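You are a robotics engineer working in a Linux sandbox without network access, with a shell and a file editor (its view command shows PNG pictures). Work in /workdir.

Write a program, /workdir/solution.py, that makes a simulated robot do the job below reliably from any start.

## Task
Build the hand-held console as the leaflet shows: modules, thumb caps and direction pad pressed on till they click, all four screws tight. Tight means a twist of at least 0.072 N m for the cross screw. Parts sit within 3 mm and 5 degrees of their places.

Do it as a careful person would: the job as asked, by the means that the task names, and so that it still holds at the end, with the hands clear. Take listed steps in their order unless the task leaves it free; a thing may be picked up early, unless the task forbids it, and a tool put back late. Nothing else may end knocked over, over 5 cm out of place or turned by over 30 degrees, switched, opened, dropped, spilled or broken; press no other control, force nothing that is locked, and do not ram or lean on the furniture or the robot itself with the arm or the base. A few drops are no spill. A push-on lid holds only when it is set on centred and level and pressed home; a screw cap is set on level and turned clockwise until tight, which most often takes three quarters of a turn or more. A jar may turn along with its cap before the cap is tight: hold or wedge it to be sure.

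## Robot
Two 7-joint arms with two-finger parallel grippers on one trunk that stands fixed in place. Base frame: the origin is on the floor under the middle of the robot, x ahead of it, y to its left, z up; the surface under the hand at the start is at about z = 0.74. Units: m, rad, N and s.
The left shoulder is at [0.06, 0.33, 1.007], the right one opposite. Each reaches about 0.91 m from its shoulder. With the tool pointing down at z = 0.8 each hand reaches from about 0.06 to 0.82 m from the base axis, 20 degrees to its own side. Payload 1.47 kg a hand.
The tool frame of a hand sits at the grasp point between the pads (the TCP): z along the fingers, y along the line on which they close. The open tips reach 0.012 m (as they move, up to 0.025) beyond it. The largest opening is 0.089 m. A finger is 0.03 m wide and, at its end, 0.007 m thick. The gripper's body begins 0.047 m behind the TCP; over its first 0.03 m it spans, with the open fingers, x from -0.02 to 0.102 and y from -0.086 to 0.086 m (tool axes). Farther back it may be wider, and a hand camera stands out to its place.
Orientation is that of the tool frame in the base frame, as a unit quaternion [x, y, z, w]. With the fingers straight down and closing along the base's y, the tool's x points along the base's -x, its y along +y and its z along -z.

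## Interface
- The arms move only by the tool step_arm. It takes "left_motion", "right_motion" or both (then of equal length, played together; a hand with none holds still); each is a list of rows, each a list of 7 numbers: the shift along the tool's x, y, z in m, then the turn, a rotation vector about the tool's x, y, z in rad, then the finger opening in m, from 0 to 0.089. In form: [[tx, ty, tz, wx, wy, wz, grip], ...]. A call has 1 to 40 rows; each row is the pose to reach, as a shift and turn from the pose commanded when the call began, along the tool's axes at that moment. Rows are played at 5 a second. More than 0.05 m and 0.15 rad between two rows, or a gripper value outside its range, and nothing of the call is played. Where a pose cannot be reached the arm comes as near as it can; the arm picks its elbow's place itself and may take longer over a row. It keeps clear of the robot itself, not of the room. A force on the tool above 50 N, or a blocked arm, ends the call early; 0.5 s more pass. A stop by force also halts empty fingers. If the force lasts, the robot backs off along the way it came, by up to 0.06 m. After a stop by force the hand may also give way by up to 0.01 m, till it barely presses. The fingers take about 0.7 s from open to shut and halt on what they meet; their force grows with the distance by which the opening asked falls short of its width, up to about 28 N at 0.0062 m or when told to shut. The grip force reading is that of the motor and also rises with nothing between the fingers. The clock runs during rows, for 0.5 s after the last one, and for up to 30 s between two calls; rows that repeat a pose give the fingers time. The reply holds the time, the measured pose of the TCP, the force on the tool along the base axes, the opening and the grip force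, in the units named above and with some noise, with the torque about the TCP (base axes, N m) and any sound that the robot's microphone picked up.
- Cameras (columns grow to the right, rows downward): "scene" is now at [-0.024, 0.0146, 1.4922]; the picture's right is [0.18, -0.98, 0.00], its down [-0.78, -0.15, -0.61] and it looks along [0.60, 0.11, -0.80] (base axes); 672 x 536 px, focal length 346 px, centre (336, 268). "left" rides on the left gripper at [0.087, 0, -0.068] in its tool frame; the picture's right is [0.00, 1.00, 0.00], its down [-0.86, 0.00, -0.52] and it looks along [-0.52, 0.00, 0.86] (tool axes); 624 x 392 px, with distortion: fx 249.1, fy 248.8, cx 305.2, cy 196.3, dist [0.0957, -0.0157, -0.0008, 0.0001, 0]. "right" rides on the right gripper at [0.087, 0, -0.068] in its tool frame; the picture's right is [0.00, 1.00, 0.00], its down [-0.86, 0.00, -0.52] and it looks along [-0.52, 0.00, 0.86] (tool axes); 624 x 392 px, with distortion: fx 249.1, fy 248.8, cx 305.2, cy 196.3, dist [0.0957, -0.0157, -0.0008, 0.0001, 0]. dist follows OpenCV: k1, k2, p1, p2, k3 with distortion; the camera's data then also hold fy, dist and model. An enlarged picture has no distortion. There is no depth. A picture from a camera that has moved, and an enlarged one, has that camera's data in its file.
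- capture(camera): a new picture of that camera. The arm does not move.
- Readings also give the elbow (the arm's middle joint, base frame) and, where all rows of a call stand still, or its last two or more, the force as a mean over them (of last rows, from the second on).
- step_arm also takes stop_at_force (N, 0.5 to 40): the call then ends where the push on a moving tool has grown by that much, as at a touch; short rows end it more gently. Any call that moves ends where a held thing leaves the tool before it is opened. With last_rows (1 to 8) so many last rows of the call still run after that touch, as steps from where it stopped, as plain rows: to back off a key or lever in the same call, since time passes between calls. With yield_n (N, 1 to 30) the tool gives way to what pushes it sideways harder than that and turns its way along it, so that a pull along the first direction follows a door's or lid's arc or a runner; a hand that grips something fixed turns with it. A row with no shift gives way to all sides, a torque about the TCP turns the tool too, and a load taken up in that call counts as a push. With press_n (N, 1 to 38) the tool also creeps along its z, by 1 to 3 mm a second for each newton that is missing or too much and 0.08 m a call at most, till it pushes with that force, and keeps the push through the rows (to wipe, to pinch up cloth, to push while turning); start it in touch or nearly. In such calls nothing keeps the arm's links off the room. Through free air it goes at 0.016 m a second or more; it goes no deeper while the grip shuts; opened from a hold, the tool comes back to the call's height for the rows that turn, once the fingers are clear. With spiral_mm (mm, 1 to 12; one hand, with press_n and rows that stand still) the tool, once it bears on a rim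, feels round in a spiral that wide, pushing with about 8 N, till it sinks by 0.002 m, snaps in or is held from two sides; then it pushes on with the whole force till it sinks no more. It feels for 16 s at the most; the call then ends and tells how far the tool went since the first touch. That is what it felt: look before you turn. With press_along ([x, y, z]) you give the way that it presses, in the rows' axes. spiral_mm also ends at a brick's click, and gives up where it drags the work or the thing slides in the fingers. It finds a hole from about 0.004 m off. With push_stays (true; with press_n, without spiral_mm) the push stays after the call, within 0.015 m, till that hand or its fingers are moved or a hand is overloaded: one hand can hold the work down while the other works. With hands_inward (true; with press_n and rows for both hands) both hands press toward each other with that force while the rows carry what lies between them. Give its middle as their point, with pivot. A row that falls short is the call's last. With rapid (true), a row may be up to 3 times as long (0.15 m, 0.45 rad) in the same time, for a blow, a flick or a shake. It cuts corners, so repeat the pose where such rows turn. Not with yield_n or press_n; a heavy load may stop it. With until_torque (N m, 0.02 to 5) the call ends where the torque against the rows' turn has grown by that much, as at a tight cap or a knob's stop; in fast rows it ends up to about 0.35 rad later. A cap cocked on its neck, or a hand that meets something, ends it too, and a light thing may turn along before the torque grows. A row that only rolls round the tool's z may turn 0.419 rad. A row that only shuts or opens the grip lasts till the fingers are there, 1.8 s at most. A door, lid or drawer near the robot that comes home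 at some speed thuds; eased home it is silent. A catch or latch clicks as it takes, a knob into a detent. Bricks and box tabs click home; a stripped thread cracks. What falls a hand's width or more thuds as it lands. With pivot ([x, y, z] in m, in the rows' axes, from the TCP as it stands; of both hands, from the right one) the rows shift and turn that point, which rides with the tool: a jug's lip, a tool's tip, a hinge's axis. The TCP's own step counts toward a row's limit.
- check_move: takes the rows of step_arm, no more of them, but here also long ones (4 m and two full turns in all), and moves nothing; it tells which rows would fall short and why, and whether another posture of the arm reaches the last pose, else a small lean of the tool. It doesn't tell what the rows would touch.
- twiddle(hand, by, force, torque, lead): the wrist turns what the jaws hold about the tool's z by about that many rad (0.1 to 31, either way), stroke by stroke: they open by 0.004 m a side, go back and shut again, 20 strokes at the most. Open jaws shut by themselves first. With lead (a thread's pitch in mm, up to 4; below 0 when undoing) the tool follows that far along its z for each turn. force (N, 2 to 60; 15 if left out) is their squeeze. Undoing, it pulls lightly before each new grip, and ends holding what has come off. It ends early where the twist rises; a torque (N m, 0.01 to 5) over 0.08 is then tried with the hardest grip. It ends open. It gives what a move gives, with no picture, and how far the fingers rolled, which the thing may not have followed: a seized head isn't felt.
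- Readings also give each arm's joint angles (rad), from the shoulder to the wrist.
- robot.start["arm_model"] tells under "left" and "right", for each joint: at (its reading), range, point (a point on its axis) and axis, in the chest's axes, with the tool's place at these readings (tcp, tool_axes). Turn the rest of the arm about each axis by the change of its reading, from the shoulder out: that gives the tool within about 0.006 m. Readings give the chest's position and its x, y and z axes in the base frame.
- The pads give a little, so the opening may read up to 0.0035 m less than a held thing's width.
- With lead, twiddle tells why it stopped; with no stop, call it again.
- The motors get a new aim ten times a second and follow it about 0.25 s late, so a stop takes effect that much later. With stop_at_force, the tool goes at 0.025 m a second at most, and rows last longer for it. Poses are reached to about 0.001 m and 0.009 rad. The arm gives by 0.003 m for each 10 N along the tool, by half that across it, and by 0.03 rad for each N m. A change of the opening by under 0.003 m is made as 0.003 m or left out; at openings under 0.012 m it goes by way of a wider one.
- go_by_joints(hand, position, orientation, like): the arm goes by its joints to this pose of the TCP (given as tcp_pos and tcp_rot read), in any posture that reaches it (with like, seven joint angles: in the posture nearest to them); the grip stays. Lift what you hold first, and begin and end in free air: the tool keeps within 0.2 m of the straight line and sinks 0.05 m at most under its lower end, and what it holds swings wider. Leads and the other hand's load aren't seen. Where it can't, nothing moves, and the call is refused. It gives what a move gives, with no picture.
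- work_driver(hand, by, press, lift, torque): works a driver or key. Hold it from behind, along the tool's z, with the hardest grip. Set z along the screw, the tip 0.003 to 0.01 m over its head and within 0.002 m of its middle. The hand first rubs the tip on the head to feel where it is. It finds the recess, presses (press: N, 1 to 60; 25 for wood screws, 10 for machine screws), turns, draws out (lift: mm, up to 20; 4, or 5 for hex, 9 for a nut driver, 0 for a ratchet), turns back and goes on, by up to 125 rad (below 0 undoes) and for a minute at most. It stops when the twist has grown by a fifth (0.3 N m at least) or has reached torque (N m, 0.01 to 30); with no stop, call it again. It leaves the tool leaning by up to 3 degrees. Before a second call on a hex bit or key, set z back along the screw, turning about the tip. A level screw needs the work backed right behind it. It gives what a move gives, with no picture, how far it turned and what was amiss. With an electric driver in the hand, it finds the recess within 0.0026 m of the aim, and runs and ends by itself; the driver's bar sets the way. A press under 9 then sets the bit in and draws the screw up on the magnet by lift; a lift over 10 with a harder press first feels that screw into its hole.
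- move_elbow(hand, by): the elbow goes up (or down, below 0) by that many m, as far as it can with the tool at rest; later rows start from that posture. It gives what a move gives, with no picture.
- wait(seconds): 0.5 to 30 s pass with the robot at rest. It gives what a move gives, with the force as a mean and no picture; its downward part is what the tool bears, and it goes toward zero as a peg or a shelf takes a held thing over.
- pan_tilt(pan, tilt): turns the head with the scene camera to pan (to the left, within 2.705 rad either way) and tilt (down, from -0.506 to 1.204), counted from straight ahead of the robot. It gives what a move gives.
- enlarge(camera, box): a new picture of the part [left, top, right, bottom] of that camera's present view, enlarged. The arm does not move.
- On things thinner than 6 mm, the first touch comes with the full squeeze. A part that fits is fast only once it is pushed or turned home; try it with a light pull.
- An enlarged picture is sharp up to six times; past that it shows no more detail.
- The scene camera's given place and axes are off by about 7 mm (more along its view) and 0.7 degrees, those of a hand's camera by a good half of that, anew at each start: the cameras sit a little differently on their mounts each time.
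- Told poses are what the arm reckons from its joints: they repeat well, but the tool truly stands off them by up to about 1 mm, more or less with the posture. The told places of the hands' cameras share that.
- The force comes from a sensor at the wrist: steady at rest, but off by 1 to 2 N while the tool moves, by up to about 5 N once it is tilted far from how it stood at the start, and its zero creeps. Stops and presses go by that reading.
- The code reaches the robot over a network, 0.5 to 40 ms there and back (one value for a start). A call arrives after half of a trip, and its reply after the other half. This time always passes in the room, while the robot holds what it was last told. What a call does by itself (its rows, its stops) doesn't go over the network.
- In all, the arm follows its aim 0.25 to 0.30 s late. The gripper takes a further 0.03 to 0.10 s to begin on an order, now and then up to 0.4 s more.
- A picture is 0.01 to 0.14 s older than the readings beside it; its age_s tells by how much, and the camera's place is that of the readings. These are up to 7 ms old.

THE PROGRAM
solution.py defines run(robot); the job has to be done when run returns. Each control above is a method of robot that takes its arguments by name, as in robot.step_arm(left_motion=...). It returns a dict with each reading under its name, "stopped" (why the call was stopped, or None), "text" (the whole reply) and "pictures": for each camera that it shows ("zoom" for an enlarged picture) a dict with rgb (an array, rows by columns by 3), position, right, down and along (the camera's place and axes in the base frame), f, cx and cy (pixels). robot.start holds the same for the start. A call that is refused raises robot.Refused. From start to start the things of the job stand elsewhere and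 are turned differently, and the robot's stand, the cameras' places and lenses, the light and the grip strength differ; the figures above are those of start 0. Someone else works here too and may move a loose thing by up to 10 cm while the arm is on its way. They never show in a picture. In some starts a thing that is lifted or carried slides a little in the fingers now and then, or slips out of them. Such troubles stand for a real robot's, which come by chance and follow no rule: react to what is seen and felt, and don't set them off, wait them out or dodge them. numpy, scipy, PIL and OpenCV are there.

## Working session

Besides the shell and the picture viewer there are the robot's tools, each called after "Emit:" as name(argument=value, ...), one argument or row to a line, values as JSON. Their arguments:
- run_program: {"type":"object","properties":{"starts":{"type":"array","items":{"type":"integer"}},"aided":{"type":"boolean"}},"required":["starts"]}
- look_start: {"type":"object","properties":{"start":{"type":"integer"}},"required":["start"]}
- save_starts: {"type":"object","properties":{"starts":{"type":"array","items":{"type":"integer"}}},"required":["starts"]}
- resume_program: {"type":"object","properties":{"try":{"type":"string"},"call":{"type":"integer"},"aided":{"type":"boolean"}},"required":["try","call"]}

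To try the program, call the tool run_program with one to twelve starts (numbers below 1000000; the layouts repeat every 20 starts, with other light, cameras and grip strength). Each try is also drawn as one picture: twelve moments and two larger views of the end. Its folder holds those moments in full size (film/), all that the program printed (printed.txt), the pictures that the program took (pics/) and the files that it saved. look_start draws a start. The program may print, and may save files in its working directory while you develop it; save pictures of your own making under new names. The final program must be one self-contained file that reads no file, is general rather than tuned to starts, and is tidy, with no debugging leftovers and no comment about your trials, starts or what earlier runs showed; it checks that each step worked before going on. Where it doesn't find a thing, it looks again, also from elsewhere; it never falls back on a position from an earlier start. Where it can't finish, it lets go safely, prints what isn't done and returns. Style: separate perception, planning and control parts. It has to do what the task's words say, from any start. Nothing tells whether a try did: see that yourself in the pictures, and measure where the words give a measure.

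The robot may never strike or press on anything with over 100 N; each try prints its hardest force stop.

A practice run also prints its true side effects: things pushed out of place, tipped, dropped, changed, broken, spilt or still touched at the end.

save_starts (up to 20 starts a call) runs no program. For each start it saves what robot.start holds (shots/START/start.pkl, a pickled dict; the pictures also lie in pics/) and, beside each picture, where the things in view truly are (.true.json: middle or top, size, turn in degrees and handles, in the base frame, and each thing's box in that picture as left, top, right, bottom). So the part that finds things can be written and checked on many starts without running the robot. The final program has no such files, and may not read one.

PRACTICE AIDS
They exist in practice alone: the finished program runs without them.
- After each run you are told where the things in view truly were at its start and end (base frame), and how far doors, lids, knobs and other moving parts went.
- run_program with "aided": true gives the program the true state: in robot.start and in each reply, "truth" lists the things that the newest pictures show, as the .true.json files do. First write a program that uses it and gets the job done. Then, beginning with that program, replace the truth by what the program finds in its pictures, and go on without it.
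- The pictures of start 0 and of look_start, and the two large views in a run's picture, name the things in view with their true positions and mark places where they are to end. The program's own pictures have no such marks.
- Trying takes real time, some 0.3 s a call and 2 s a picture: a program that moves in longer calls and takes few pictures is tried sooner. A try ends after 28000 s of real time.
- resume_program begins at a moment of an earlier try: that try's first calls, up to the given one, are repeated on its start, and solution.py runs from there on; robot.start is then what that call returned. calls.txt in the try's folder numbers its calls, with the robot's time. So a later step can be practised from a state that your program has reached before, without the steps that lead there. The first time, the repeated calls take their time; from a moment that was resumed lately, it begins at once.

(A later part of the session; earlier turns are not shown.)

```bash
cd /workdir; cat src/g_job.py
```

```text
# ======================================================================== the job: looking

class Lookout:
    """Moves the cameras to where they are needed, and keeps what they have shown."""

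    def __init__(self, robot, hands, room, console, planner):
        self.robot, self.hands, self.room, self.console, self.planner = robot, hands, room, console, planner
        self.head = Camera(robot, "scene", robot.start["pictures"]["scene"])
        self.survey, self.once_free = None, 0.0
        self.taken, self.refuted, self.landmarks, self.last_seen = [], [], [], {}

    def use(self, hand):
        for other in self.hands:
            if other is not hand:
                other.park()
        return hand

    def glance(self, pan=0.1):
        """The bench as the head camera shows it now."""
        self.robot.pan_tilt(pan=pan, tilt=0.88)
        mount = head_mount(self.landmarks)
        camera = View(self.robot.capture(camera="scene")["pictures"]["scene"], mount).camera
        area = np.array([(x, y, BENCH) for x in (0.2, 0.94) for y in (-0.5, 0.7)])
        return Survey([View(picture, mount) for picture in self.head.pictures(camera, area, 0.7 * MM, 8)], BENCH)

    def note_taken(self, shape, pose):
        self.taken.append((shape, pose))
        self.once_free = np.maximum(self.once_free, self.survey.room(without=self.taken))

    def look_over_bench(self, pan=0.1):
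        for hand in self.hands:
            hand.park()
        self.survey, self.taken = self.glance(pan), []
        self.room.survey, foot = self.survey, self.survey.leaflet()
        if foot is not None:
            self.room.foot, self.room.half_width = shift(-0.004 if len(self.landmarks) > 3 else -0.009) @ foot, 0.225

    def open_bench(self):
        """The cells of the survey that show the bench within reach, and neither the leaflet nor the robot's shoulders."""
        survey = self.survey
        points = survey.plan.points
        allowed = (points[..., 0] < 0.9) & (points[..., 1] < 0.6) & (points[..., 1] > -0.47)
        allowed &= ~survey.covered_by(LEAFLET, shift(0.02) @ self.room.foot, 0.012)
        for hand in self.hands:
            sight = np.cross(hand.arm.shoulder - survey.plan.eye, unit(points - survey.plan.eye))
            allowed &= np.linalg.norm(sight, axis=2) > SHOULDER_RADIUS
        return allowed & survey.plan.valid & (points[..., 0] > survey.front_edge())

    def candidates(self, shape):
        survey, allowed = self.survey, self.open_bench()
        if self.console.pose is not None and shape is not BACK:
            allowed &= ~survey.covered_by(BACK, self.console.pose, 0)
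        for place in [place for kind, place in self.taken if kind is shape]:
            allowed &= ~survey.covered_by(shape, place, 8 * MM)
        rated = [(rating * 0.4 ** sum(kind is shape and apart(pose, place) < 0.015 for kind, place in self.refuted), pose)
                 for rating, pose in survey.candidates(shape, allowed)]
        return [pose for _, pose in sorted(rated, key=lambda entry: -entry[0])]

    def as_surveyed(self, shape, pose):
        """Where the head camera shows a part that a hand's camera has found at this pose."""
        return track(shape, flat(*pose[:2, 3], BENCH, yaw_of(pose)), self.survey.views, 0.03).pose

    def hover_over(self, point, distance):
        """Brings a hand's camera over the point. Returns the hand, or None where none gets there."""
        way = self.planner.viewpoint(point, distance, self.hands)
        if np.isinf(way.cost):
            return None
        hand = self.use(way.hand)
        hand.rise()
        if hand.load is None:
            hand.opening = WIDE_OPEN
        hand.travel(way.goal)
        if hand.load is None and hand.width < WIDE_OPEN - 0.005:
            hand.set_fingers(WIDE_OPEN)
        return hand

    def inspect(self, shape, guess, doubt):
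        """Looks closely for the part, lying as it was laid out, near a guessed pose. Returns None where it is not there."""
        guess = flat(*guess[:2, 3], BENCH, yaw_of(guess))
        hand = self.hover_over(guess[:3, 3], max(0.19, 1.9 * (shape.radius + doubt)))
        if hand is None:
            return None
        step = float(np.clip(shape.radius / 60, 0.35 * MM, 1.5 * MM))
        wide = hand.photograph(square_round(guess, shape.radius + doubt), step / 2, 2)
        rests = shape.rests if hand.calibrated else np.linspace(-0.008, 0.008, 4)
        rated = recognise(shape, wide, guess[:2, 3] - doubt, guess[:2, 3] + doubt, hand.bench + rests, step)
        poses = [result.pose for rating, result in rated if rating > 0.3 and not self.console.beneath(result.pose)]
        if not poses:
            return None
        rating, result = best_turn(shape, poses[0], hand.photograph(bounds(shape, poses[0], 0.004), most=3), wide, step)
        return Found(shape, result.pose, Clutter(wide, shape, result.pose, hand.bench)) if rating > 0.55 else None

    def look_round(self, shape, point, doubt):
        """Looks from three sides for a part that may lie any way up near the point. Returns rated fits and pictures."""
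        area = square_round(shift(*point), shape.radius + doubt + 0.004)
        hand = self.hover_over(point, max(0.19, 1.9 * (shape.radius + doubt)))
        if hand is None:
            return [], []
        tool, looks = hand.pose, [hand.photograph(area, most=2)]
        for side in (-1, 1):
            asides = [shift(x, side * y) for x, y in ((-0.03, 0.055), (0.03, 0.055), (0, 0.03), (side * 0.04, 0), (0, 0))]
            hand.travel(self.planner.first_within_reach(hand, [tool @ aside for aside in asides]))
            looks.append(hand.photograph(area, most=2))
        layers = [(hand.bench, 0.045)]
        if shape is SCREW and doubt > 0.02:
            layers = [(hand.bench, 2 * MM)] + [(hand.bench + PLATE - 5 * MM, 6 * MM)] * self.console.beneath(shift(*point), doubt)
        return recognise_tumbled(shape, looks, point[:2] - doubt, point[:2] + doubt, layers, self.console.admits,
                                 self.console.blockers()), looks[0]

    def inspect_tumbled(self, shape, point, wide):
        """Looks closely at a point where the `wide` pictures seem to show the part."""
        body = SCREW if shape is LYING_SCREW else shape
        rated, views = self.look_round(body, point, 0.4 * body.radius)
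        if not rated or rated[0][0] < (0.65 if body is SCREW else 0.55):
            return self.inspect_rolled(shape, shift(*point), 0.008)
        pose = rated[0][1].pose
        if isinstance(shape, Lying):
            pose = spun(pose @ body.own, -UP) @ inverse(shape.own)
        if tilt_of(pose) < (0.2 if shape is LYING_SCREW else TILTED):
            pose = levelled(pose)
        return Found(shape, pose, None if self.console.beneath(pose) else Clutter(wide + views, shape, pose, BENCH))

    def inspect_rolled(self, shape, place, doubt):
        """A screw or screwdriver that falls on the bench mostly comes to lie as before, and is best recognised so."""
        return self.inspect(shape, place, doubt) if isinstance(shape, Lying) and not self.console.beneath(place, -doubt) else None

    def inspect_fallen(self, shape, place, doubt):
        """Looks closely for a part that has fallen about there. Returns None where it is not there."""
        found = self.inspect_rolled(shape, place, doubt)
        if found is not None:
            return found
        body = SCREW if shape is LYING_SCREW else shape
        point = np.r_[place[:2, 3], BENCH + (0.025 if self.console.beneath(place, 0.02) else 0.008)]
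        rated, wide = self.look_round(body, point, doubt)
        points = []
        for point in [apply(result.pose, body.middle) for rating, result in rated if rating > 0.33]:
            if len(points) < 2 and all(np.linalg.norm(point - other) > body.radius for other in points):
                points.append(point)
        return next(filter(None, (self.inspect_tumbled(shape, point, wide) for point in points)), None)

    def sight_shell(self, shell, guess):
        """Looks closely for the console by the shell on its top. Tells whether it is about there."""
        hand = self.hover_over(guess[:3, 3], 0.26)
        if hand is None:
            return False
        views = hand.photograph(bounds(shell, guess, 0.025), 0.3 * MM, 3)
        result = track(shell, guess, views, 0.025, self.console.blockers(but=shell))
        if result.quality > 0.55:
            self.console.correct(shell, result.pose)
        return result.quality > 0.55

    def find_console(self):
        """Looks for the console at its last place, and else from afar round that. A fallen part may hide it."""
        shell = self.console.top_shell()
        before = levelled(self.console.pose_of(shell))
        if not self.sight_shell(shell, before):
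            self.look_over_bench()
            guesses = search(shell, self.survey.views, before[:2, 3] - 0.13, before[:2, 3] + 0.13, before[2, 3], 2.5 * MM,
                             yaw_of(before) + np.arange(-1.5, 1.5, 0.02), 2)
            any(self.sight_shell(shell, guess) for _, guess in guesses)

    def places_behind_console(self):
        """Places along the strip of bench that the console hides from the head camera."""
        if not self.console.fitted:
            return []
        rim = [(x, y, 0) for x in (-0.13, -0.065, 0, 0.065, 0.13) for y in (-0.08, 0.08)]
        rim += [(x, y, 0) for x in (-0.145, 0.145) for y in (-0.03, 0.03)]
        sight = unit((self.console.pose[:3, 3] - self.survey.plan.eye) * [1, 1, 0])
        return [shift(*point) for point in apply(self.console.pose, rim)
                if self.console.beneath(shift(*point - 0.05 * sight), 0.012)]

    def find_behind_console(self, shape):
        return next(filter(None, (self.inspect(shape, place, 0.04) for place in self.places_behind_console())), None)

    def find_fallen(self, shape):
        """Looks for a part that may lie any way up: at what is new on the bench, in the console and behind it."""
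        room, unseen = self.once_free * self.open_bench(), self.places_behind_console()
        if self.console.fitted:
            for shell in (BACK, self.console.top_shell()):
                room *= ~self.survey.covered_by(shell, self.console.pose_of(shell), 3 * MM)
            unseen = [self.console.pose @ shift(x) for x in (0, -0.078, 0.078)] + unseen
        if shape in self.last_seen:
            unseen.sort(key=lambda place: apart(place, self.last_seen[shape]))
        places = [(place, 0.018) for place in self.survey.newcomers(shape, room)[:5]] + [(place, 0.05) for place in unseen]
        return next(filter(None, (self.inspect_fallen(shape, *place) for place in places)), None)

    def find_on_bench(self, shape):
        """Looks over the bench, with the head turned several ways, until a close look confirms the part."""
        for pan in (-0.15, 0.35, 0.1):
            for guess in self.candidates(shape)[:3]:
                found = self.inspect(shape, guess, 0.045 if shape is BACK else 0.028)
                if found is not None:
                    view = self.survey.views[0]
                    if shape.radius > 0.012:
                        self.landmarks.append((view.told, apply(inverse(view.camera), guess[:3, 3]), found.pose[:3, 3]))
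                    return found
                self.refuted.append((shape, guess))
            self.look_over_bench(pan)
        return None

    def find(self, shape):
        """Finds a loose part, wherever it is and however it lies."""
        def at_last_place(look, doubt):
            return lambda _: None if place is None else look(shape, place, doubt)

        def afresh(_):
            if place is not None or (shape is LYING_SCREW and any(kind is not shape for kind, _ in self.taken)):
                self.look_over_bench()
        place = self.last_seen.get(shape)
        if place is None or self.console.leaves_be(shape, place):
            searches = [at_last_place(self.inspect, 0.03), afresh, self.find_on_bench, self.find_behind_console,
                        at_last_place(self.inspect_fallen, 0.045), self.find_fallen]
        else:
            searches = [at_last_place(self.inspect_fallen, 0.045), afresh, self.find_fallen, self.find_on_bench]
        found = next(filter(None, (look_for(shape) for look_for in searches)), None)
        if found is None:
            raise Setback(f"no {shape.name} is to be seen")
        self.last_seen.pop(shape, None)
        return found

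    def calibrate(self, hand, pose):
        """Finds how the hand's camera sits, by looking at the back shell from many sides. Returns the shell's pose."""
        self.use(hand).set_fingers(WIDE_OPEN)
        poses = self.planner.calibration_poses(hand, pose)
        if len(poses) < 3:
            raise Setback("the back shell cannot be seen from enough sides")
        sightings = []
        for tool in poses:
            try:
                hand.travel(tool)
            except Setback:
                continue
            views = hand.photograph(bounds(BACK, pose, 0.008), 0.2 * MM, 3)
            doubt = 0.014 if len(sightings) < 3 else 0.005
            result = track(BACK, pose, views, doubt, rises=np.arange(0.001 - doubt, doubt, 0.004))
            result = fit(BACK, result.pose, views, [0.005] * 3 + [0.02] * 3, np.array([1.5, 1, 0.6, 0.4]) * MM)
            if result.quality > 0.7:
                sightings.append((views[0].told, hand.mount, result))
                hand.mount, pose, misses = camera_mount(sightings)
        if len(sightings) < min(5, len(poses)) or np.median(misses) > 1.2 * MM:
            hand.mount = np.eye(4)
            raise Setback("the looks at the back shell do not agree")
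        hand.bench, hand.calibrated = pose[2, 3], True
        return pose

    def sight_loose(self, hand, shape, pose):
        """Measures a part that lies within a few millimetres of the pose. Returns its pose and the pictures."""
        views = hand.photograph(bounds(shape, pose, 0.008), most=2)
        blockers = self.console.blockers()
        if tilt_of(pose) > TILTED:
            result = settle_fit(shape, pose, views, min(0.003, shape.radius / 7), 0.06, blockers)
        else:
            result = track(shape, levelled(pose), views, 0.006, blockers)
        if result.quality < 0.5:
            raise Setback(f"the {shape.name} is no longer where it was")
        return result.pose, views

    def sight_again(self, hand, shape, pose, earlier):
        """Sharpens a part's pose by a second look from another place."""
        views = hand.photograph(bounds(shape, pose, 0.003), most=2)
        blockers = self.console.blockers()
        pose = settle_fit(shape, pose, earlier + views, 1 * MM, 0.02, blockers).pose
        if settle_fit(shape, pose, views, 0.6 * MM, blockers=blockers).quality < 0.4:
            raise Setback(f"the {shape.name} is no longer where it was")
        return pose

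    def sight_load(self, hand, sure=True):
        """Measures how the part sits between the fingers. Unless it has to be `sure`, a poor look is let pass."""
< truncated lines 270-527 >
...       hand.settle(shift(z=step.entry + 0.0025) @ target, apply(hand.load.hold, leading))
        for attempt in range(3):
            before = short()
            if step.snug and attempt:
                hand.feel_in()
            else:
                hand.feel_down(before + (-0.003 if step.shape is FRONT else 0.0015), *((1.5, 0.4 * MM) if is_screw else ()))
                if step.snug:
                    hand.press(step.forces[:1])
            hand.rest()
            print("short by", round(1e3 * short(), 2))
            if self.clicked(step):
                return True
            if short() < step.slack or (before - short() < 0.4 * MM and attempt >= step.snug):
                break
        if short() >= (step.entry - 1 * MM if step.snug else step.slack) and not hand.tug(free):
            return False
        return not step.forces or hand.press(step.forces) or not step.snug

    def press_home(self, hand, step, pose):
        """Presses on the part's top with the shut fingers. Tells whether that ends at the height it should."""
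        yaw = yaw_of(pose) + wrap(yaw_of(hand.pose) - yaw_of(pose), np.pi) if step.snug else yaw_of(hand.pose)
        tool = flat(*apply(pose, step.crown), yaw) @ DOWN @ shift(z=-finger_reach(0))
        hand.set_fingers(0)
        hand.travel(shift(z=0.012) @ tool)
        hand.feel_down(0.02, pace=1 * MM)
        hand.press((10, 18) if self.clicked(step) else (10, 18, 26, 34))
        miss = hand.lowest_point() - apply(self.console.pose @ step.seat, step.crown)[2]
        print("crown", miss * 1e3)
        hand.withdraw()
        return abs(miss) < 2 * MM

    def bring(self, step):
        """Fetches the part and leaves it in its seat. Returns the hand and the part's pose."""
        way = self.fetch(step)
        hand, seat = way.hand, inverse(self.console.pose) @ way.goal
        self.snaps_before[step] = self.snaps()
        across = (seat @ way.grip.tool)[:3, 1]
        nudges = [shift(*(x * np.cross(UP, across) + y * across) * MM) for x, y in self.NUDGES]
        if not any(self.lower(hand, step, self.offer(hand, step, nudge @ seat)) for nudge in nudges):
            hand.arm.barred.append(hand.pose)
            raise Setback(f"the {step.shape.name} does not go into its place")
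        pose = self.lookout.last_seen[step.shape] = hand.pose @ hand.load.hold
        hand.let_go(way.grip.width + RELEASE)
        hand.withdraw()
        return hand, pose

    def install(self, step):
        """Fits the step's part. One that an earlier try has left in its seat stays there, unless it would not click."""
        hand, pose = self.lookout.recheck_seat(step) if step in self.snaps_before else (None, None)
        fast = hand is not None and self.clicked(step)
        if pose is None:
            hand, pose = (hand, self.console.pose @ step.seat) if fast else self.bring(step)
        if step.forces and not self.clicked(step):
            self.press_home(hand, step, pose)
            if not self.clicked(step):
                del self.snaps_before[step]
                raise Setback(f"the {step.shape.name} does not click home")
        sits = self.lookout.sight_seated(hand, step) is not None
        if not sits and not (step.forces and self.press_home(hand, step, self.console.pose @ step.seat)):
            if fast:
                del self.snaps_before[step]
            raise Setback(f"the {step.shape.name} does not sit in its place")
        self.console.fitted.append((step.shape.body, step.seat))
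        self.lookout.last_seen.pop(step.shape)


class Fastener:
    """Works with the screwdriver. One hand takes it by the neck, the other takes it over from behind and drives."""

    def __init__(self, hands, console, planner, lookout, handler):
        self.hands, self.console, self.planner, self.lookout, self.handler = hands, console, planner, lookout, handler
        self.home = self.beside = self.driving = None
        self.begun = set()

    def holder(self):
        return next((hand for hand in self.hands if hand.load is not None and hand.load.shape is LYING_DRIVER), None)

    def pick_up(self, hands, home):
        """Takes the screwdriver from the bench with one of the hands, so that it can be laid at its `home`."""
        planner, grips = self.planner, LOOSE_GRIPS[LYING_DRIVER]
        for last in (False, False, True):
            found = self.lookout.find(LYING_DRIVER)
            self.home = found.pose if self.home is None else self.home
            way = planner.choose(found, [(0, self.home if home else levelled(found.pose))], BY_THE_NECK, planner.bench_cost, hands)
            if way.cost < 9 or last:
                break
            self.lookout.look_over_bench()
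            relay = planner.choose(found, planner.bench_goals(LYING_DRIVER, found.pose, self.lookout.survey), grips,
                                   planner.bench_cost)
            if not relay.cost + 3 < way.cost:
                break
            self.handler.relay(LYING_DRIVER, relay)
        if np.isinf(way.cost):
            raise Setback("no hand reaches the screwdriver")
        self.handler.pick(LYING_DRIVER, way)
        way.hand.set_fingers(0)

    def take_from_behind(self):
        """Returns the hand that drives, with the screwdriver in it."""
        if self.holder() is None:
            self.driving = self.planner.driving_hand()
            self.pick_up([hand for hand in self.hands if hand is not self.driving], home=False)
        giver = self.holder()
        if giver is not self.driving:
            self.lookout.use(giver)
            self.lookout.sight_load(giver)
            self.beside = inverse(spun(giver.load.hold @ LYING_DRIVER.own, UP))
            giver.travel(self.planner.meeting(giver, self.driving, self.beside) @ self.beside)
            self.lookout.sight_load(giver)
            driver = spun(giver.pose @ giver.load.hold @ LYING_DRIVER.own, giver.pose[:3, 2])
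            self.handler.pass_over(giver, self.driving, driver, FROM_BEHIND, HANDLE_WIDTH)
        return self.lookout.use(self.driving)

    def hover(self, hand, step, x, y, height):
        """Brings the tip over a point of the console, measuring both on the way."""
        def target(rise):
            point = apply(self.console.pose, (x, y, height + rise))
            way = self.planner.upright(hand, point, tip_of(hand.load))
            if np.isinf(way.cost):
                raise Setback("the screwdriver does not reach the screw")
            return way.goal
        for rise, doubt, play in ((0.014, 0.008, 6 * MM), (0.002, 0.003, 0)):
            hand.travel(target(rise))
            self.lookout.sight_console(FRONT, self.lookout.photograph_seat(hand, step), doubt)
            self.lookout.sight_blade(hand, play)
        hand.settle(target(0), [tip_of(hand.load)], 0.5 * MM)

    def feel_plate(self, hand, step):
        """Touches the front shell beside the screw. Returns the height of the tip at the touch."""
        self.hover(hand, step, step.seat[0, 3] * 0.87, step.seat[1, 3], PLATE + 0.009)
        hand.rest()
        if not hand.feel_down(0.02, 2):
            raise Setback("the screwdriver's tip does not meet the front shell")
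        touch = apply(hand.pose, tip_of(hand.load))
        error = apply(inverse(self.console.pose), touch)[2] - PLATE
        hand.load.hold = shift(z=error) @ hand.load.hold
        hand.lift(0.017)
        return touch[2] - error

    def tighten(self, step):
        """Drives a screw until it bears the proof torque. The tip in a seated screw is level with the shell's face."""
        def height():
            return apply(hand.pose, tip_of(hand.load))[2] - plate
        hand = self.take_from_behind()
        plate = self.feel_plate(hand, step)
        self.hover(hand, step, *step.seat[:2, 3], PLATE + 0.014)
        hand.rest()
        on_head = hand.feel_down(height() + 1.5 * MM, 2)
        print("head at", round(height() * 1e3, 1))
        beside = height() < 2.5 * MM and step not in self.begun
        hand.lift(0.006)
        if not on_head:
            raise Undone(step)
        if beside:
            raise Setback("the screwdriver's tip misses the screw")
        self.begun.add(step)
        tight = hand.drive(tip_of(hand.load), plate)
        seated = height() < 2.6 * MM
        print("driven", tight, round(height() * 1e3, 1), tip_of(hand.load) * 1e3)
        hand.roll(tip_of(hand.load), -0.1, back=3 * MM)
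        hand.lift(0.025)
        if not (tight and seated):
            raise Setback("the screw is not driven home")

    def put_back(self):
        if self.holder() is None:
            self.pick_up(self.hands, home=True)
        elif self.holder() is self.driving and self.beside is not None:
            giver, taker = self.driving, next(hand for hand in self.hands if hand is not self.driving)
            self.lookout.use(giver).travel(self.planner.meeting(taker, giver, self.beside) @ FROM_BEHIND)
            self.lookout.sight_blade(giver)
            driver = spun(giver.pose @ giver.load.hold @ LYING_DRIVER.own, giver.pose[:3, 0])
            self.handler.pass_over(giver, taker, driver, self.beside, giver.load.grip.width + 1 * MM)
            own = taker.load.hold @ LYING_DRIVER.own
            wanted = inverse(taker.load.grip.tool) @ LYING_DRIVER.own
            taker.load.hold = spun(own, wanted[:3, 0]) @ inverse(LYING_DRIVER.own)
        self.beside = None
        self.handler.put_down(self.holder(), self.home)
        found = self.lookout.find(LYING_DRIVER)
        if apart(found.pose, self.home) > 0.025 or abs(wrap(yaw_of(found.pose) - yaw_of(self.home))) > 0.3:
            raise Setback("the screwdriver does not lie in its place")


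# ======================================================================== the job: the order of work

class Workshop:
    """Builds the console step by step, and takes stock and tries again after a setback."""

    TRIES = 5

    def __init__(self, robot):
        self.robot = robot
        room = Room()
        self.hands = [Hand(robot, side, room) for side in ("left", "right")]
        self.console = Console()
        self.planner = Planner(self.hands, room, self.console)
        self.lookout = Lookout(robot, self.hands, room, self.console, self.planner)
        self.handler = Handler(self.planner, self.lookout)
        self.fitter = Fitter(self.console, self.planner, self.lookout, self.handler)
        self.fastener = Fastener(self.hands, self.console, self.planner, self.lookout, self.handler)

    def set_up(self):
        """Learns how the cameras sit, and lays the back shell where both hands can work on it."""
        lookout, (left, right) = self.lookout, self.hands
        self.console.pose, self.console.fitted = None, []
        if lookout.survey is None:
            lookout.look_over_bench()
        found = lookout.find(BACK)
        if not left.calibrated:
            found.pose = lookout.calibrate(left, found.pose)
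        seen_at = lookout.as_surveyed(BACK, found.pose)
        spot = work_spot(lookout.survey, seen_at, [hand.arm.shoulder for hand in self.hands])
        if not np.allclose(spot, levelled(seen_at)):
            spot = flat(*(spot[:3, 3] + found.pose[:3, 3] - seen_at[:3, 3]),
                        yaw_of(found.pose) + wrap(yaw_of(spot) - yaw_of(seen_at)))
            way = self.planner.choose(found, [(0, spot)], LOOSE_GRIPS[BACK], self.planner.bench_cost, [left])
            if np.isfinite(way.cost):
                self.handler.relay(BACK, way)
                found = lookout.find(BACK)
        self.console.pose = lookout.calibrate(right, found.pose)
        self.console.fitted = [(BACK, np.eye(4))]
        lookout.look_over_bench()

    def fitting(self, steps):
        return [(f"fit the {step.shape.name}", self.fitter.install, [step]) for step in steps]

    def driver_back(self):
        return "put the screwdriver back", self.fastener.put_back, []

    def tasks(self):
        """What is to be done, in the leaflet's order: each a name, an action and its arguments."""
        return ([("lay out the back shell", self.set_up, [])] + self.fitting(INNER_STEPS + SCREW_STEPS)
                + [("tighten a screw", self.fastener.tighten, [step]) for step in SCREW_STEPS]
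                + [self.driver_back()] + self.fitting(OUTER_STEPS))

    def clear_hands(self):
        """Opens fingers that hold nothing to be kept, and lifts both hands."""
        for hand in self.hands:
            if not hand.parked:
                if hand.load is None:
                    hand.set_fingers(max(hand.opening, hand.width + 8 * MM))
                    hand.withdraw()
                hand.rise()

    def take_stock(self):
        """Lays a held part aside, and makes sure where the console stands."""
        self.clear_hands()
        for hand in self.hands:
            if hand.load is not None and hand.load.shape is not LYING_DRIVER:
                self.handler.lay_aside(hand)
        if self.console.pose is not None:
            self.lookout.find_console()

    def persist(self, action, arguments):
        """Tells whether the action succeeded within a few tries."""
        for hand in self.hands:
            hand.arm.barred.clear()
        for attempt in range(self.TRIES):
            try:
                if attempt:
                    self.take_stock()
                action(*arguments)
                return True
            except (Setback, self.robot.Refused) as trouble:
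                print(f"setback: {trouble}")
                if isinstance(trouble, Slip):
                    self.lookout.last_seen[trouble.shape] = trouble.pose
        return False

    def work_through(self, tasks):
        """Does the tasks in turn, fitting anew a part that has left its seat. Returns those that are not done."""
        for _ in range(self.TRIES):
            try:
                while tasks and self.persist(*tasks[0][1:]):
                    tasks = tasks[1:]
                break
            except Undone as undone:
                print(f"setback: {undone}")
                self.console.remove(undone.step)
                self.lookout.last_seen[undone.step.shape] = self.console.pose @ undone.step.seat
                tasks = [self.driver_back()] + self.fitting([undone.step]) + tasks
        return tasks

    def stand_down(self):
        """Lays down whatever is still held and takes the hands clear."""
        if self.fastener.holder() is not None:
            self.persist(self.fastener.put_back, [])
        if any(hand.load is not None for hand in self.hands):
            self.persist(self.take_stock, [])
        self.persist(self.clear_hands, [])
        for hand in self.hands:
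            self.persist(hand.park, [])


def run(robot):
    shop = Workshop(robot)
    left_over = shop.work_through(shop.tasks())
    shop.stand_down()
    print("Not done: " + "; ".join(name for name, _, _ in left_over) if left_over else "The console is built.")
```

```bash
cd /workdir; sed -n 268,530p src/g_job.py
```

```text
    def sight_load(self, hand, sure=True):
        """Measures how the part sits between the fingers. Unless it has to be `sure`, a poor look is let pass."""
        load = hand.load
        views = hand.photograph(bounds(load.shape, hand.pose @ load.hold, 0.005), most=3)
        result = held_fit(load.shape, load.hold, hand.pose, views)
        if result.quality >= 0.45:
            load.hold = inverse(hand.pose) @ result.pose
        elif sure:
            raise Setback(f"the {load.shape.name} does not sit in the fingers as it should")

    def sight_offered(self, hand, giver, driver, from_behind):
        """Measures where the screwdriver is that the other hand holds out at about this pose."""
        views = hand.photograph(bounds(LYING_DRIVER, driver @ inverse(LYING_DRIVER.own), 0.005), most=3)
        for view in views:
            view.covers.append((gripper_solids(giver.width), giver.pose))
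        if from_behind:
            result = blade_fit(driver, views, 6 * MM, swinging=False)
        else:
            result = fit(DRIVER, driver, views, [0.003] * 3 + [0.005, 0.005, 1e-4], np.geomspace(5 * MM, 0.6 * MM, 6))
        if result.quality < 0.45:
            raise Setback("the screwdriver is not where the other hand holds it out")
        return result.pose

    def photograph_seat(self, hand, step):
        seat = self.console.pose @ step.seat
        reach = max(0.05, step.shape.radius + 0.015)
        points = bounds(step.guide, self.console.pose_of(step.guide), 0.003)
        views = hand.photograph(seat[:3, 3] + np.clip(points - seat[:3, 3], -reach, reach), most=3)
        if hand.load is not None:
            for view in views:
                view.covers.append((hand.load.shape.solids, hand.pose @ hand.load.hold))
        return views

    def sight_console(self, guide, views, doubt):
        """Corrects the console's pose by one of its parts."""
        before, blockers = self.console.pose_of(guide), self.console.blockers(but=guide)
        if doubt > 1.5 * MM:
            result = track(guide, levelled(before), views, doubt, blockers)
        else:
            result = settle_fit(guide, before, views, doubt, 0.004, blockers)
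        if result.quality < 0.45:
            raise Setback("the console is no longer where it was")
        self.console.correct(guide, result.pose)

    def sight_seated(self, hand, step):
        """Looks from two places whether the part is in its seat. Returns its pose, or else None."""
        console, body = self.console, step.shape.body
        tool, views = hand.pose, []
        hand.opening = WIDE_OPEN
        for backs in ((0,), (0.07, 0.04, 0.02, -0.03)):
            hand.travel(self.planner.first_within_reach(hand, [shift(z=0.015) @ tool @ shift(-back) for back in backs]))
            views += hand.photograph(bounds(body, console.pose @ step.seat, 0.03), most=2)
        if body is not FRONT:
            blockers = console.blockers(but=step.guide) + [(body.solids, console.pose @ step.seat)]
            guide = track(step.guide, levelled(console.pose_of(step.guide)), views, 0.008, blockers)
            if guide.quality < 0.45:
                return None
            console.correct(step.guide, guide.pose)
        result = seated_fit(body, console.pose @ step.seat, views, console.blockers(), step.slack)
        miss = untwist(inverse(console.pose @ step.seat) @ result.pose)
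        print("seated", body.name, miss * 1e3, round(result.quality, 2))
        level = miss[2] < step.slack + 1 * MM and np.linalg.norm(miss[3:5]) < (0.2 if body is SCREW else 0.04 if step.snug else 0.07)
        return result.pose if result.quality > 0.5 and level and np.linalg.norm(miss[:2]) < 2.8 * MM else None

    def recheck_seat(self, step):
        """Looks whether a part that was last seen near its seat has ended in it. Returns the hand that looked, and the pose."""
        seat, place = self.console.pose @ step.seat, self.last_seen.get(step.shape)
        if place is None or apart(place, seat) > 0.04:
            return None, None
        hand = self.hover_over(seat[:3, 3], max(0.17, 1.7 * step.shape.radius))
        return hand, None if hand is None else self.sight_seated(hand, step)

    def sight_blade(self, hand, doubt=6 * MM):
        """Measures how the screwdriver that is held from behind sits in the hand."""
        own = hand.load.hold @ LYING_DRIVER.own
        views = hand.photograph(square_round(hand.pose @ own @ shift(z=DRIVER_TIP), 0.025), 0.1 * MM)
        result = blade_fit(hand.pose @ own, views, doubt, swinging=True)
        if result.quality < 0.5:
            raise Setback("the screwdriver does not sit in the fingers as it should")
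        hand.load.hold = inverse(hand.pose) @ result.pose @ inverse(LYING_DRIVER.own)


# ======================================================================== the job: handling

class Handler:
    """Takes things up, lays them down and passes the screwdriver from hand to hand."""

    def __init__(self, planner, lookout):
        self.planner, self.lookout = planner, lookout

    def pick(self, shape, way):
        """Takes the part, after a last look from the side of the fingers and from just above it."""
        hand, grip, lookout = way.hand, way.grip, self.lookout
        lookout.last_seen[shape] = way.start
        lookout.use(hand).rise()
        hand.opening = grip.opening
        reach = apply(way.start @ grip.tool, finger_points(grip.opening))[:, 2].min()
        lift = shift(z=max(0.0, apply(way.start, shape.walls)[:, 2].max() - reach) + 0.012)
        hand.travel(self.planner.first_within_reach(
            hand, [lift @ way.start @ grip.tool @ shift(-back, 0, -0.02) for back in (0.05, 0.025, 0)]))
        if abs(hand.width - grip.opening) > 3 * MM:
            hand.set_fingers(grip.opening)
        pose, views = lookout.sight_loose(hand, shape, way.start)
        hand.travel(lift @ pose @ grip.tool)
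        pose = lookout.sight_again(hand, shape, pose, views)
        grasp = pose @ grip.tool
        self.planner.failed_grasps.append(grasp)
        hand.settle(grasp @ shift(z=-lift[2, 3] / abs(grasp[2, 2])), tolerance=0.4 * MM)
        touches = not hand.glide(shift(z=1.5 * MM * grip.bearing) @ grasp, 1.5 * MM, stop_at_force=3.5)
        if hand.pose[2, 3] - grasp[2, 3] > grip.leeway and touches:
            raise Setback(f"the fingers met something beside the {shape.name}")
        if shape is LYING_SCREW and not isinstance(grip, OddGrip) and (touches or hand.feel_down(4 * MM)):
            pose, touches = shift(z=hand.lowest_point() - pose[2, 3]) @ pose, True
        if grip.bearing:
            hand.feel_down(3.5 * MM, 1.5, 0.4 * MM)
            pose = shift(z=hand.lowest_point() - grip.tips - pose[2, 3]) @ pose
        elif touches:
            hand.lift(1 * MM)
        else:
            hand.settle(grasp, tolerance=0.7 * MM)
        hand.close_on(grip.width)
        if not -grip.shortfall < hand.width - grip.width < 2.5 * MM:
            raise Setback(f"the fingers did not close on the {shape.name}")
        hold, width = inverse(hand.pose) @ pose, hand.width
        hold[1, 3] = inverse(grip.tool)[1, 3]
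        if not hand.lift(0.006, 2 * MM, stop_at_force=8):
            raise Setback(f"the {shape.name} does not come away")
        self.planner.failed_grasps.pop()
        hand.load = Load(shape, hold, width, grip, pose)
        lookout.note_taken(shape, pose)
        hand.check_load()
        hand.rise()

    def put_down(self, hand, pose):
        """Sets the held part on the bench."""
        load = hand.load
        pose = flat(*pose[:2, 3], hand.bench, yaw_of(pose)) @ load.grip.rest
        self.lookout.use(hand).travel(hand.raised(pose @ inverse(load.hold)))
        self.lookout.sight_load(hand, sure=False)
        hand.travel(shift(z=0.02) @ pose @ inverse(load.hold))
        hand.feel_down(0.028, pace=1 * MM)
        self.lookout.last_seen[load.shape] = hand.pose @ load.hold
        hand.let_go(load.grip.opening)
        hand.withdraw()

    def relay(self, shape, way):
        self.pick(shape, way)
        self.put_down(way.hand, way.goal)

    def lay_aside(self, hand):
        """Lays the held part where the bench was bare before and still is, as far as the arm lets that be seen."""
        survey = self.lookout.glance()
        survey.bare &= self.lookout.survey.bare
        self.put_down(hand, self.planner.aside(hand, survey))

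    def pass_over(self, giver, taker, driver, tool, width):
        """Passes the screwdriver, which the giver holds at the pose `driver`, to a hand that takes it at `tool`."""
        taker.opening = width + 0.028
        taker.travel(driver @ tool @ shift(z=-0.1))
        taker.set_fingers(taker.opening)
        try:
            for back in (0.1, 0.06):
                taker.glide(driver @ tool @ shift(z=-back), 0.01)
                driver = self.lookout.sight_offered(taker, giver, driver, from_behind=tool is FROM_BEHIND)
            if not taker.glide(driver @ tool, 0.005, stop_at_force=4):
                raise Setback("the hand met something as it reached for the screwdriver")
            taker.set_fingers(0)
            if abs(taker.width - width) > 4 * MM:
                raise Setback("the fingers did not close on the screwdriver")
        except Setback:
            taker.let_go(width + 0.028)
            taker.back_off(0.09, 0.01)
            raise
        hold = inverse(taker.pose) @ driver @ inverse(LYING_DRIVER.own)
        load = Load(LYING_DRIVER, hold, taker.width, giver.load.grip, giver.load.source)
        giver.let_go(giver.width + 0.025)
        giver.back_off(0.08, 0.01)
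        taker.load = load
        giver.park()


class Fitter:
    """Brings parts to their seats in the console."""

    NUDGES = [(0, 0), (0, 0), (0.9, 0), (-0.9, 0), (0, 0.7), (0, -0.7)]
    MOST_RELAYS = 4

    def __init__(self, console, planner, lookout, handler):
        self.console, self.planner, self.lookout, self.handler = console, planner, lookout, handler
        self.snaps_before = {}

    def snaps(self):
        return sum(hand.snaps for hand in self.planner.hands)

    def clicked(self, step):
        return bool(step.forces) and self.snaps() > self.snaps_before[step]

    def fetch(self, step):
        """Takes up the step's part so that it can be fitted, by way of a place on the bench if need be."""
        for last in [False] * self.MOST_RELAYS + [True]:
            found = self.lookout.find(step.shape)
            way = self.planner.to_seat(step, found)
            if way.cost > 4 and not last:
                self.lookout.look_over_bench()
                relay = self.planner.to_relay(step, found, self.lookout.survey)
                if relay.cost + 1 < way.cost:
                    self.handler.relay(step.shape, relay)
                    continue
            if np.isinf(way.cost):
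                self.lookout.refuted.append((step.shape, found.pose))
                raise Setback(f"no hand can bring the {step.shape.name} to its place")
            self.handler.pick(step.shape, way)
            return way

    def offer(self, hand, step, seat):
        """Brings the held part close over its seat, measuring both on the way. Returns the tool's pose at the seat."""
        def target():
            return self.console.pose @ seat @ inverse(hand.load.hold)
        lookout = self.lookout
        asides = {FRONT: [(0, 0.1), (0, -0.1), (0, 0.06), (0, -0.06)],
                  LYING_SCREW: [(-0.025, 0, -0.09), (-0.015, 0, -0.06), (0, 0, -0.03)]
                  }.get(step.shape, [(-0.06, 0), (-0.04, 0), (-0.02, 0)])
        hand.travel(self.planner.first_within_reach(
            hand, [shift(z=step.entry + 0.03) @ target() @ shift(*aside) for aside in asides + [(0, 0)]]))
        lookout.sight_load(hand)
        views = lookout.photograph_seat(hand, step)
        lookout.sight_console(step.guide, views, 0.006)
        width, planned = hand.load.grip.width, self.console.pose @ seat @ hand.load.grip.tool
        if self.planner.cramp(target(), width) > max(1.8, self.planner.cramp(planned, width) + 1):
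            raise Setback(f"the {step.shape.name} has slid in the fingers")
        hand.travel(shift(z=step.entry + (0.008 if step.shape is LYING_SCREW else 0.005)) @ target())
        lookout.sight_load(hand)
        lookout.sight_console(step.guide, views + lookout.photograph_seat(hand, step), 0.8 * MM)
        if step.shape is LYING_SCREW:
            self.gauge_screw(hand, step)
        return target()

    def gauge_screw(self, hand, step):
        """Touches the front shell with the held screw. That tells how far from the camera it is, which pictures do not."""
        inward = -unit(self.console.pose[:3, :2] @ step.seat[:2, 3])
        hand.glide(shift(*7 * MM * inward) @ hand.aim)
        hand.rest()
        if not hand.feel_down(0.013, 1.5, 0.5 * MM):
            raise Setback("the screw does not meet the front shell")
        hand.rest()
        tip = apply(hand.load.hold @ LYING_SCREW.own, (0, 0, SCREW_TIP))
        sight = tip - CAMERA[:3, 3]
        error = apply(inverse(self.console.pose) @ hand.pose, tip)[2] - PLATE
        print("gauge", error * 1e3)
        hand.load.hold = shift(*-sight * error / (hand.pose[2, :3] @ sight)) @ hand.load.hold
        hand.lift(0.004)
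        self.lookout.sight_load(hand)

    def lower(self, hand, step, target):
        """Lowers the held part until it rests, and pushes one that has to click. Tells whether it went in."""
        def short():
            return hand.pose[2, 3] - target[2, 3]
        free, is_screw = hand.rest(), step.shape is LYING_SCREW
        leading = apply(LYING_SCREW.own, [(0, 0, SCREW_TIP)]) if is_screw else corners_of(step.shape)[::2] * 0.7
        hand.settle(shift(z=step.entry + 0.0025) @ target, apply(hand.load.hold, leading))
        for attempt in range(3):
            before = short()
            if step.snug and attempt:
```

```bash
cd /workdir; cat src/f_control.py; grep -n "def best_turn" -A22 src/d_survey.py
```

```text
# ======================================================================== control

STROKE, MOST_STROKES = 1.5 * np.pi, 12
RUNNING_FORCE, DRIVING_FORCE = 3.5, 7
SNUG_TORQUE, PROOF_TORQUE = 0.06, 0.12


class Setback(Exception):
    """Something did not go as planned; the step may be tried again."""


class Slip(Setback):
    """A part has left the fingers at about this pose."""

    def __init__(self, shape, pose):
        super().__init__(f"the {shape.name} slipped out of the fingers")
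        self.shape, self.pose = shape, pose


class Undone(Exception):
    """A part that had been fitted is no longer in its seat."""

    def __init__(self, step):
        super().__init__(f"the {step.shape.name} is no longer in its place")
        self.step = step


class Camera:
    """Takes enlarged pictures of the place that matters."""

    def __init__(self, robot, name, picture):
        self.robot, self.name = robot, name
        self.focal = float(picture["f"])
        self.centre = np.array([picture["cx"], picture["cy"]])
        self.size = np.array(picture["rgb"].shape[1::-1], float)

    def boxes(self, pose, points, pixel, most):
        """At most so many boxes that cover the points, as near to the wanted pixel size as that allows."""
        local = apply(inverse(pose), points)
        local = local[local[:, 2] > 0.03]
        if not len(local):
            return []
        spots = local[:, :2] / local[:, 2:] * self.focal + self.centre
        low, high = (np.clip(corner, 0, self.size) for corner in (spots.min(axis=0), spots.max(axis=0)))
        zoom = np.clip(np.median(local[:, 2]) / (self.focal * pixel), 1, 6)
        while True:
            side = self.size / zoom
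            counts = np.maximum(np.ceil((high - low - 0.05 * side) / (0.95 * side)), 1).astype(int)
            if counts.prod() <= most or zoom == 1:
                break
            zoom = max(1, zoom * 0.95)
        starts = [np.clip(np.linspace(a, b - s, n) if n > 1 else [(a + b - s) / 2], 0, limit - s)
                  for a, b, s, n, limit in zip(low, high, side, counts, self.size)]
        return [[float(v) for v in (x, y, x + side[0], y + side[1])] for y in starts[1] for x in starts[0]]

    def pictures(self, pose, points, pixel, most):
        return [self.robot.enlarge(camera=self.name, box=box)["pictures"]["zoom"]
                for box in self.boxes(pose, points, pixel, most)]


class Hand:
    """One arm with its gripper and camera. Its pose is reckoned in the same frame as its pictures."""

    def __init__(self, robot, side, room):
        start = robot.start
        self.robot, self.side, self.room = robot, side, room
        self.arm = Kinematics(start["arm_model"][side], frame(np.array(start["chest axes"]).T, start["chest position"]))
        self.camera = Camera(robot, side, start["pictures"][side])
        self.mount, self.calibrated = np.eye(4), False
        self.bias = np.eye(4)
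        self.bench = BENCH
        self.parked = False
        self.load = None
        self.snaps = 0
        self.note(start)
        self.opening = self.width
        self.centre, self.moves = self.reading, 1

    def note(self, reply):
        def reading(name):
            return reply[f"{self.side}_{name}"]
        self.reading = frame(Rotation.from_quat(reading("tcp_rot")).as_matrix(), reading("tcp_pos"))
        self.joints = np.array(reading("joint angles"))
        self.force, self.moment = np.array(reading("force")), np.array(reading("moment"))
        self.width = float(reading("grip_width"))
        self.stopped, self.text = reply.get("stopped"), reply.get("text", "")
        self.snaps += any("snap" in line for line in self.text.splitlines() if line.startswith("heard"))

    def follow(self, expected):
        """Keeps track of where the arm aims. Each move ends a little beside that, by chance, so readings are averaged."""
        miss = untwist(inverse(expected) @ self.reading)
        astray = self.stopped or np.linalg.norm(miss[:3]) > 1.5 * MM or np.linalg.norm(miss[3:]) > 0.02
        self.moves = 1 if astray else min(self.moves + 1, 5)
        self.centre = expected @ twist(miss / self.moves)

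    def unbiased(self, told):
        return frame(self.bias[:3, :3] @ told[:3, :3], told[:3, 3] + self.bias[:3, 3])

    @property
    def pose(self):
        return self.unbiased(self.reading)

    @property
    def aim(self):
        return self.unbiased(self.centre)

    def photograph(self, points, pixel=0.15 * MM, most=1):
        pictures = self.camera.pictures(self.pose @ CAMERA @ self.mount, points, pixel, most)
        views = [View(picture, self.mount) for picture in pictures]
        if not views:
            raise Setback("the place is out of the camera's sight")
        tool = views[0].told @ inverse(CAMERA)
        self.bias = frame(tool[:3, :3] @ self.reading[:3, :3].T, tool[:3, 3] - self.reading[:3, 3])
        for view in views:
            view.covers = [(gripper_solids(self.width), tool)]
        return views

    def outline(self):
        """Points on the gripper and on what it holds, in the tool frame."""
        points = np.r_[BODY, finger_points(max(self.opening, self.width))]
        return points if self.load is None else np.r_[points, apply(self.load.hold, corners_of(self.load.shape))]

    def lowest_point(self):
        """The height of the finger tips, once the hand has come to rest."""
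        self.rest()
        return apply(self.pose, finger_points(self.width))[:, 2].min()

    def check_load(self):
        load = self.load
        if load is not None and (self.width < max(load.width - 3.5 * MM, load.width / 2) or "left the" in (self.stopped or "")):
            self.load = None
            raise Slip(load.shape, self.pose @ load.hold)

    def play(self, steps, openings=None, **options):
        """Plays rows, each a shift and turn from the present aim."""
        openings = openings or [self.opening] * len(steps)
        rows = [[*map(float, step), float(opening)] for step, opening in zip(steps, openings)]
        self.parked = False
        self.note(self.robot.step_arm(**{f"{self.side}_motion": rows}, **options))
        if set(options) - {"stop_at_force"}:
            self.centre, self.moves = self.reading, 1
        elif np.any(steps):
            self.follow(self.centre @ twist(steps[-1]))
        self.check_load()

    def rest(self):
        """Stands still for a moment, which gives a steady force reading."""
        self.play([np.zeros(6)] * 2)
        return self.force

    def glide(self, target, pace=0.02, **options):
        """Goes straight to the target, by at most `pace` in a row. Tells whether it came there unstopped."""
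        while True:
            way = untwist(inverse(self.aim) @ target)
            count = int(max(1, np.ceil(np.linalg.norm(way[:3]) / pace), np.ceil(np.linalg.norm(way[3:]) / 0.12)))
            self.play([way * (k + 1) / count for k in range(min(count, 40))], **options)
            if self.stopped or count <= 40:
                return not self.stopped

    def lift(self, height, pace=3 * MM, **options):
        return self.glide(shift(z=height) @ self.aim, pace, **options)

    def back_off(self, distance, pace):
        self.glide(self.aim @ shift(z=-distance), pace)

    def settle(self, target, points=((0, 0, 0.025),), tolerance=0.2 * MM):
        """Corrects the aim until the given points of the tool are over their places.

        The arm does not answer to very small changes, so each correction is made as a little hop.
        """
        for _ in range(4):
            miss = apply(target, points) - apply(self.aim, points)
            if self.moves > 2 and np.linalg.norm(miss * [1, 1, 0.5], axis=1).max() < tolerance:
                break
            over = shift(z=2.6 * MM) @ target
            if np.linalg.norm(untwist(inverse(self.aim) @ over)[3:]) > 0.1:
                self.glide(over)
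            self.play([untwist(inverse(self.aim) @ pose) for pose in (over, target)], stop_at_force=6)
            if self.stopped:
                raise Setback("the hand met something")

    def set_fingers(self, opening):
        self.opening = float(np.clip(opening, 0, WIDE_OPEN))
        self.play([np.zeros(6)] * 2)

    def close_on(self, width):
        """Closes by small steps, so that a light part is not flicked away, and then squeezes."""
        steps = np.arange(self.opening - 3.1 * MM, max(width, 12 * MM), -3.1 * MM)
        self.opening = max(0.0, width - 8 * MM)
        self.play([np.zeros(6)] * (len(steps) + 2), [*steps, self.opening, self.opening])

    def raised(self, pose):
        """The pose, lifted until the fingers and their load pass over everything on the bench."""
        return shift(z=max(0.0, ABOVE_ALL - apply(pose, self.outline())[:, 2].min())) @ pose

    def rise(self):
        above = self.raised(self.aim)
        if above[2, 3] - self.pose[2, 3] > 0.004:
            self.glide(above, 0.015)

    def course(self, goal):
        """Postures that lead to the goal clear of the leaflet and of the things on the bench."""
        points, courses = self.outline(), []
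        for back, up in ((0, 0), (0, 0.03), (0.05, 0), (0, 0.07), (0.1, 0), (0.06, 0.07), (0.16, 0.03), (0.12, 0.12)):
            stations = [shift(-back * (pose[0, 3] > 0.5), 0, up) @ pose
                        for pose in (self.pose, goal) if up or (back and pose[0, 3] > 0.5)]
            postures = [self.joints]
            for station in stations + [goal]:
                joints = self.arm.solve(station)
                postures += [] if joints is None else self.arm.route(postures[-1], joints)
            if joints is None:
                raise Setback("the arm does not reach there")
            swept = [apply(self.arm.forward(a + (b - a) * s)[0], points)
                     for a, b in zip(postures, postures[1:]) for s in np.linspace(0, 1, 9)]
            gaps, heights = [self.room.gap(at) for at in swept], [at[:, 2].min() for at in swept]
            lack = max(min(0.02, gaps[0] - 0.002, gaps[-1] - 0.002) - min(gaps),
                       min(ABOVE_ALL, heights[0], heights[-1]) - 0.009 - min(heights))
            courses.append((lack, postures[1:]))
            if lack < 0:
                break
        return min(courses, key=lambda entry: entry[0])[1]

    def swing(self, goal):
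        """Goes by the joints to a pose in free air."""
        postures = self.course(goal)
        self.parked = False
        for joints in postures:
            pose = goal if joints is postures[-1] else self.arm.forward(joints)[0]
            told = frame(self.bias[:3, :3].T @ pose[:3, :3], pose[:3, 3] - self.bias[:3, 3])
            try:
                self.note(self.robot.go_by_joints(hand=self.side, position=told[:3, 3].tolist(), like=joints.tolist(),
                                                  orientation=Rotation.from_matrix(told[:3, :3]).as_quat().tolist()))
                self.moves = 1
                self.follow(told)
            except self.robot.Refused:
                self.glide(pose, 0.03, stop_at_force=10)
                if np.linalg.norm(self.pose[:3, 3] - pose[:3, 3]) > 0.005:
                    self.arm.barred.append(goal)
                    raise Setback("the arm finds no way there") from None
            self.check_load()
            if self.stopped:
                raise Setback(f"the arm was stopped ({self.stopped})")

    def travel(self, target):
        """Rises, crosses over to the target and comes down to it."""
        self.rise()
        above = self.raised(target)
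        way = untwist(inverse(self.pose) @ above)
        if np.linalg.norm(way[:3]) < 0.13 and np.linalg.norm(way[3:]) < 0.4:
            self.glide(above, 0.03)
        else:
            self.swing(above)
        if above[2, 3] - target[2, 3] > 1 * MM and not self.glide(target, 0.01, stop_at_force=5):
            raise Setback("the hand met something on its way down")

    def park(self):
        """Takes the arm out of the other's way and out of the head camera's sight."""
        if not self.parked:
            side = np.sign(self.arm.shoulder[1])
            place = (0.2, side * 0.68, 1.0) if self.load is None else (0.45, side * 0.56, BENCH + 0.1)
            self.travel(self.raised(flat(*place, side * 1.2) @ DOWN))
            self.parked = True

    def feel_down(self, distance, force=3.0, pace=0.6 * MM):
        """Goes down slowly until it touches. Tells whether it did."""
        return not self.lift(-distance, pace, stop_at_force=force)

    def feel_in(self):
        """Feels round in a small spiral until what it holds sinks in, and pushes that on."""
        self.play([np.zeros(6)] * 7, press_n=14, spiral_mm=2.5)

    def tug(self, free):
        """Pulls lightly at what it holds, given the force that this gave in free air. Tells whether it was caught."""
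        self.lift(2.2 * MM)
        pull = free[2] - min(self.force[2], self.rest()[2])
        print("tug", pull)
        if pull > 1.8:
            self.lift(-2.2 * MM, 0.6 * MM)
        return pull > 1.8

    def press(self, forces):
        """Pushes along the tool, harder each time until something snaps, and eases off. Tells whether it snapped."""
        snaps = self.snaps
        for force in forces:
            self.play([np.zeros(6)] * 7, press_n=force, yield_n=1)
            if self.snaps > snaps:
                break
        for lighter in (25, 15, 8, 3, 1):
            if lighter < force:
                self.play([np.zeros(6)] * 5, press_n=lighter, yield_n=1)
        return self.snaps > snaps

    def roll(self, tip, angle, back=0.0, **options):
        """Draws back along the tool, and turns it about the line through the tip of what it holds."""
        count = int(np.ceil(abs(angle) / (0.36 if "rapid" in options else 0.14)))
        turns = np.r_[0, 0, 0, np.linspace(0, angle, count + 1)]
        self.play([np.r_[0, 0, -back, 0, 0, turn] for turn in turns], pivot=tip.tolist(), **options)

    def drive(self, tip, seated):
        """Turns the screw under the screwdriver's tip, stroke by stroke. Tells whether it has become tight.

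        The press is light until the tip is near the height `seated`. It gives up where the screw stops sinking.
        """
        sense = np.sign(self.arm.forward(self.joints)[2][6] @ self.pose[:3, 2])
        self.roll(tip, -STROKE / 2 - sense * self.joints[6], rapid=True)
        idle, heights = self.moment, []
        for _ in range(MOST_STROKES):
            force = RUNNING_FORCE if heights and heights[-1] > 2.5 * MM else DRIVING_FORCE
            self.roll(tip, STROKE, press_n=force, until_torque=SNUG_TORQUE)
            if self.stopped:
                return "torque" in self.stopped and self.bears_twist(tip, idle)
            heights.append(apply(self.pose, tip)[2] - seated)
            stalled = len(heights) > 3 and heights[-1] > heights[-4] - 0.5 * MM
            if stalled or not -7 * MM < heights[-1] < min(heights) + 1.2 * MM:
                break
            self.roll(tip, -STROKE, back=4.5 * MM + 0.6 * MM * force, rapid=True)
        return False

    def bears_twist(self, tip, idle):
        """Turns the pressed screwdriver on by little steps, giving way to what pushes its tip aside.

        Tells whether the screw holds against the proof torque, given the moment that the wrist read in free air.
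        """
        relief, twists = np.zeros(3), [0.0]
        for _ in range(16):
            self.play([np.r_[relief, 0, 0, 0.04]] * 4, press_n=DRIVING_FORCE + 1, pivot=tip.tolist())
            twists.append(self.moment[2] - idle[2])
            if np.mean(twists[-2:]) > PROOF_TORQUE:
                print("twists", np.array(twists) * 1e3)
                return True
            relief = np.cross(UP, self.moment - idle) @ self.pose[:3, :3] * [4 * MM, 4 * MM, 0]
        return False

    def withdraw(self):
        """Draws straight back from what the fingers have let go of, and rises."""
        self.back_off(0.012, 3 * MM)
        self.rise()

    def let_go(self, opening):
        self.load = None
        self.set_fingers(opening)


class Load:
    """A part between the fingers: its pose in the tool frame, the opening that it gives, and how it was taken."""

    def __init__(self, shape, hold, width, grip=None, source=None):
        self.shape, self.hold, self.width, self.grip, self.source = shape, hold, width, grip, source
199:def best_turn(shape, pose, views, wide, doubt):
200-    """The best fit among the turns at which the part looks nearly the same, with its rating.
201-
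202-    Colours are judged in the `wide` views, which also show the bench.
203-    """
204-    fits = [settle_fit(shape, turned, views, doubt, leaning_of(shape)) for turned in look_alikes(shape, pose)]
205-    return max(((rate(shape, result, wide), result) for result in fits), key=lambda entry: entry[0])
206-
207-
208-def held_fit(shape, hold, tool, views):
209-    """Fits a part that is held about as `hold` says; it may have slid or swung between the pads.
210-
211-    A screw is too small to show how far off it is, so it is taken to lie as deep in the fingers as before.
212-    """
213-    def best_of(held, moves, depth, lean, reach):
214-        spread = [0.002, 0.002, depth, lean, lean, 1e-4 if shape.period == 0 else 0.05]
215-        reaches = [r * MM for r in (4, 2.5, 1.5, 0.8, 0.5, 0.3) if r <= reach]
216-        return max((fit(shape, tool @ move @ held, views, spread, reaches) for move in moves), key=lambda r: r.quality)
217-    shape, own = shape.body, shape.own
218-    large = shape in (BACK, BOARD, SCREEN, FRONT)
219-    enough, gain, depth, reach = (0.85, 0.02, 3 * MM, 4) if large else (0.72, 0.08, 1.5 * MM, 2.5)
220-    pads = shift(z=0.02)
221-    nudges = [shift(x * MM, y * MM) for x, y in ((0, 0), (1.2, 0), (-1.2, 0), (0, 0.8), (0, -0.8))]
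```

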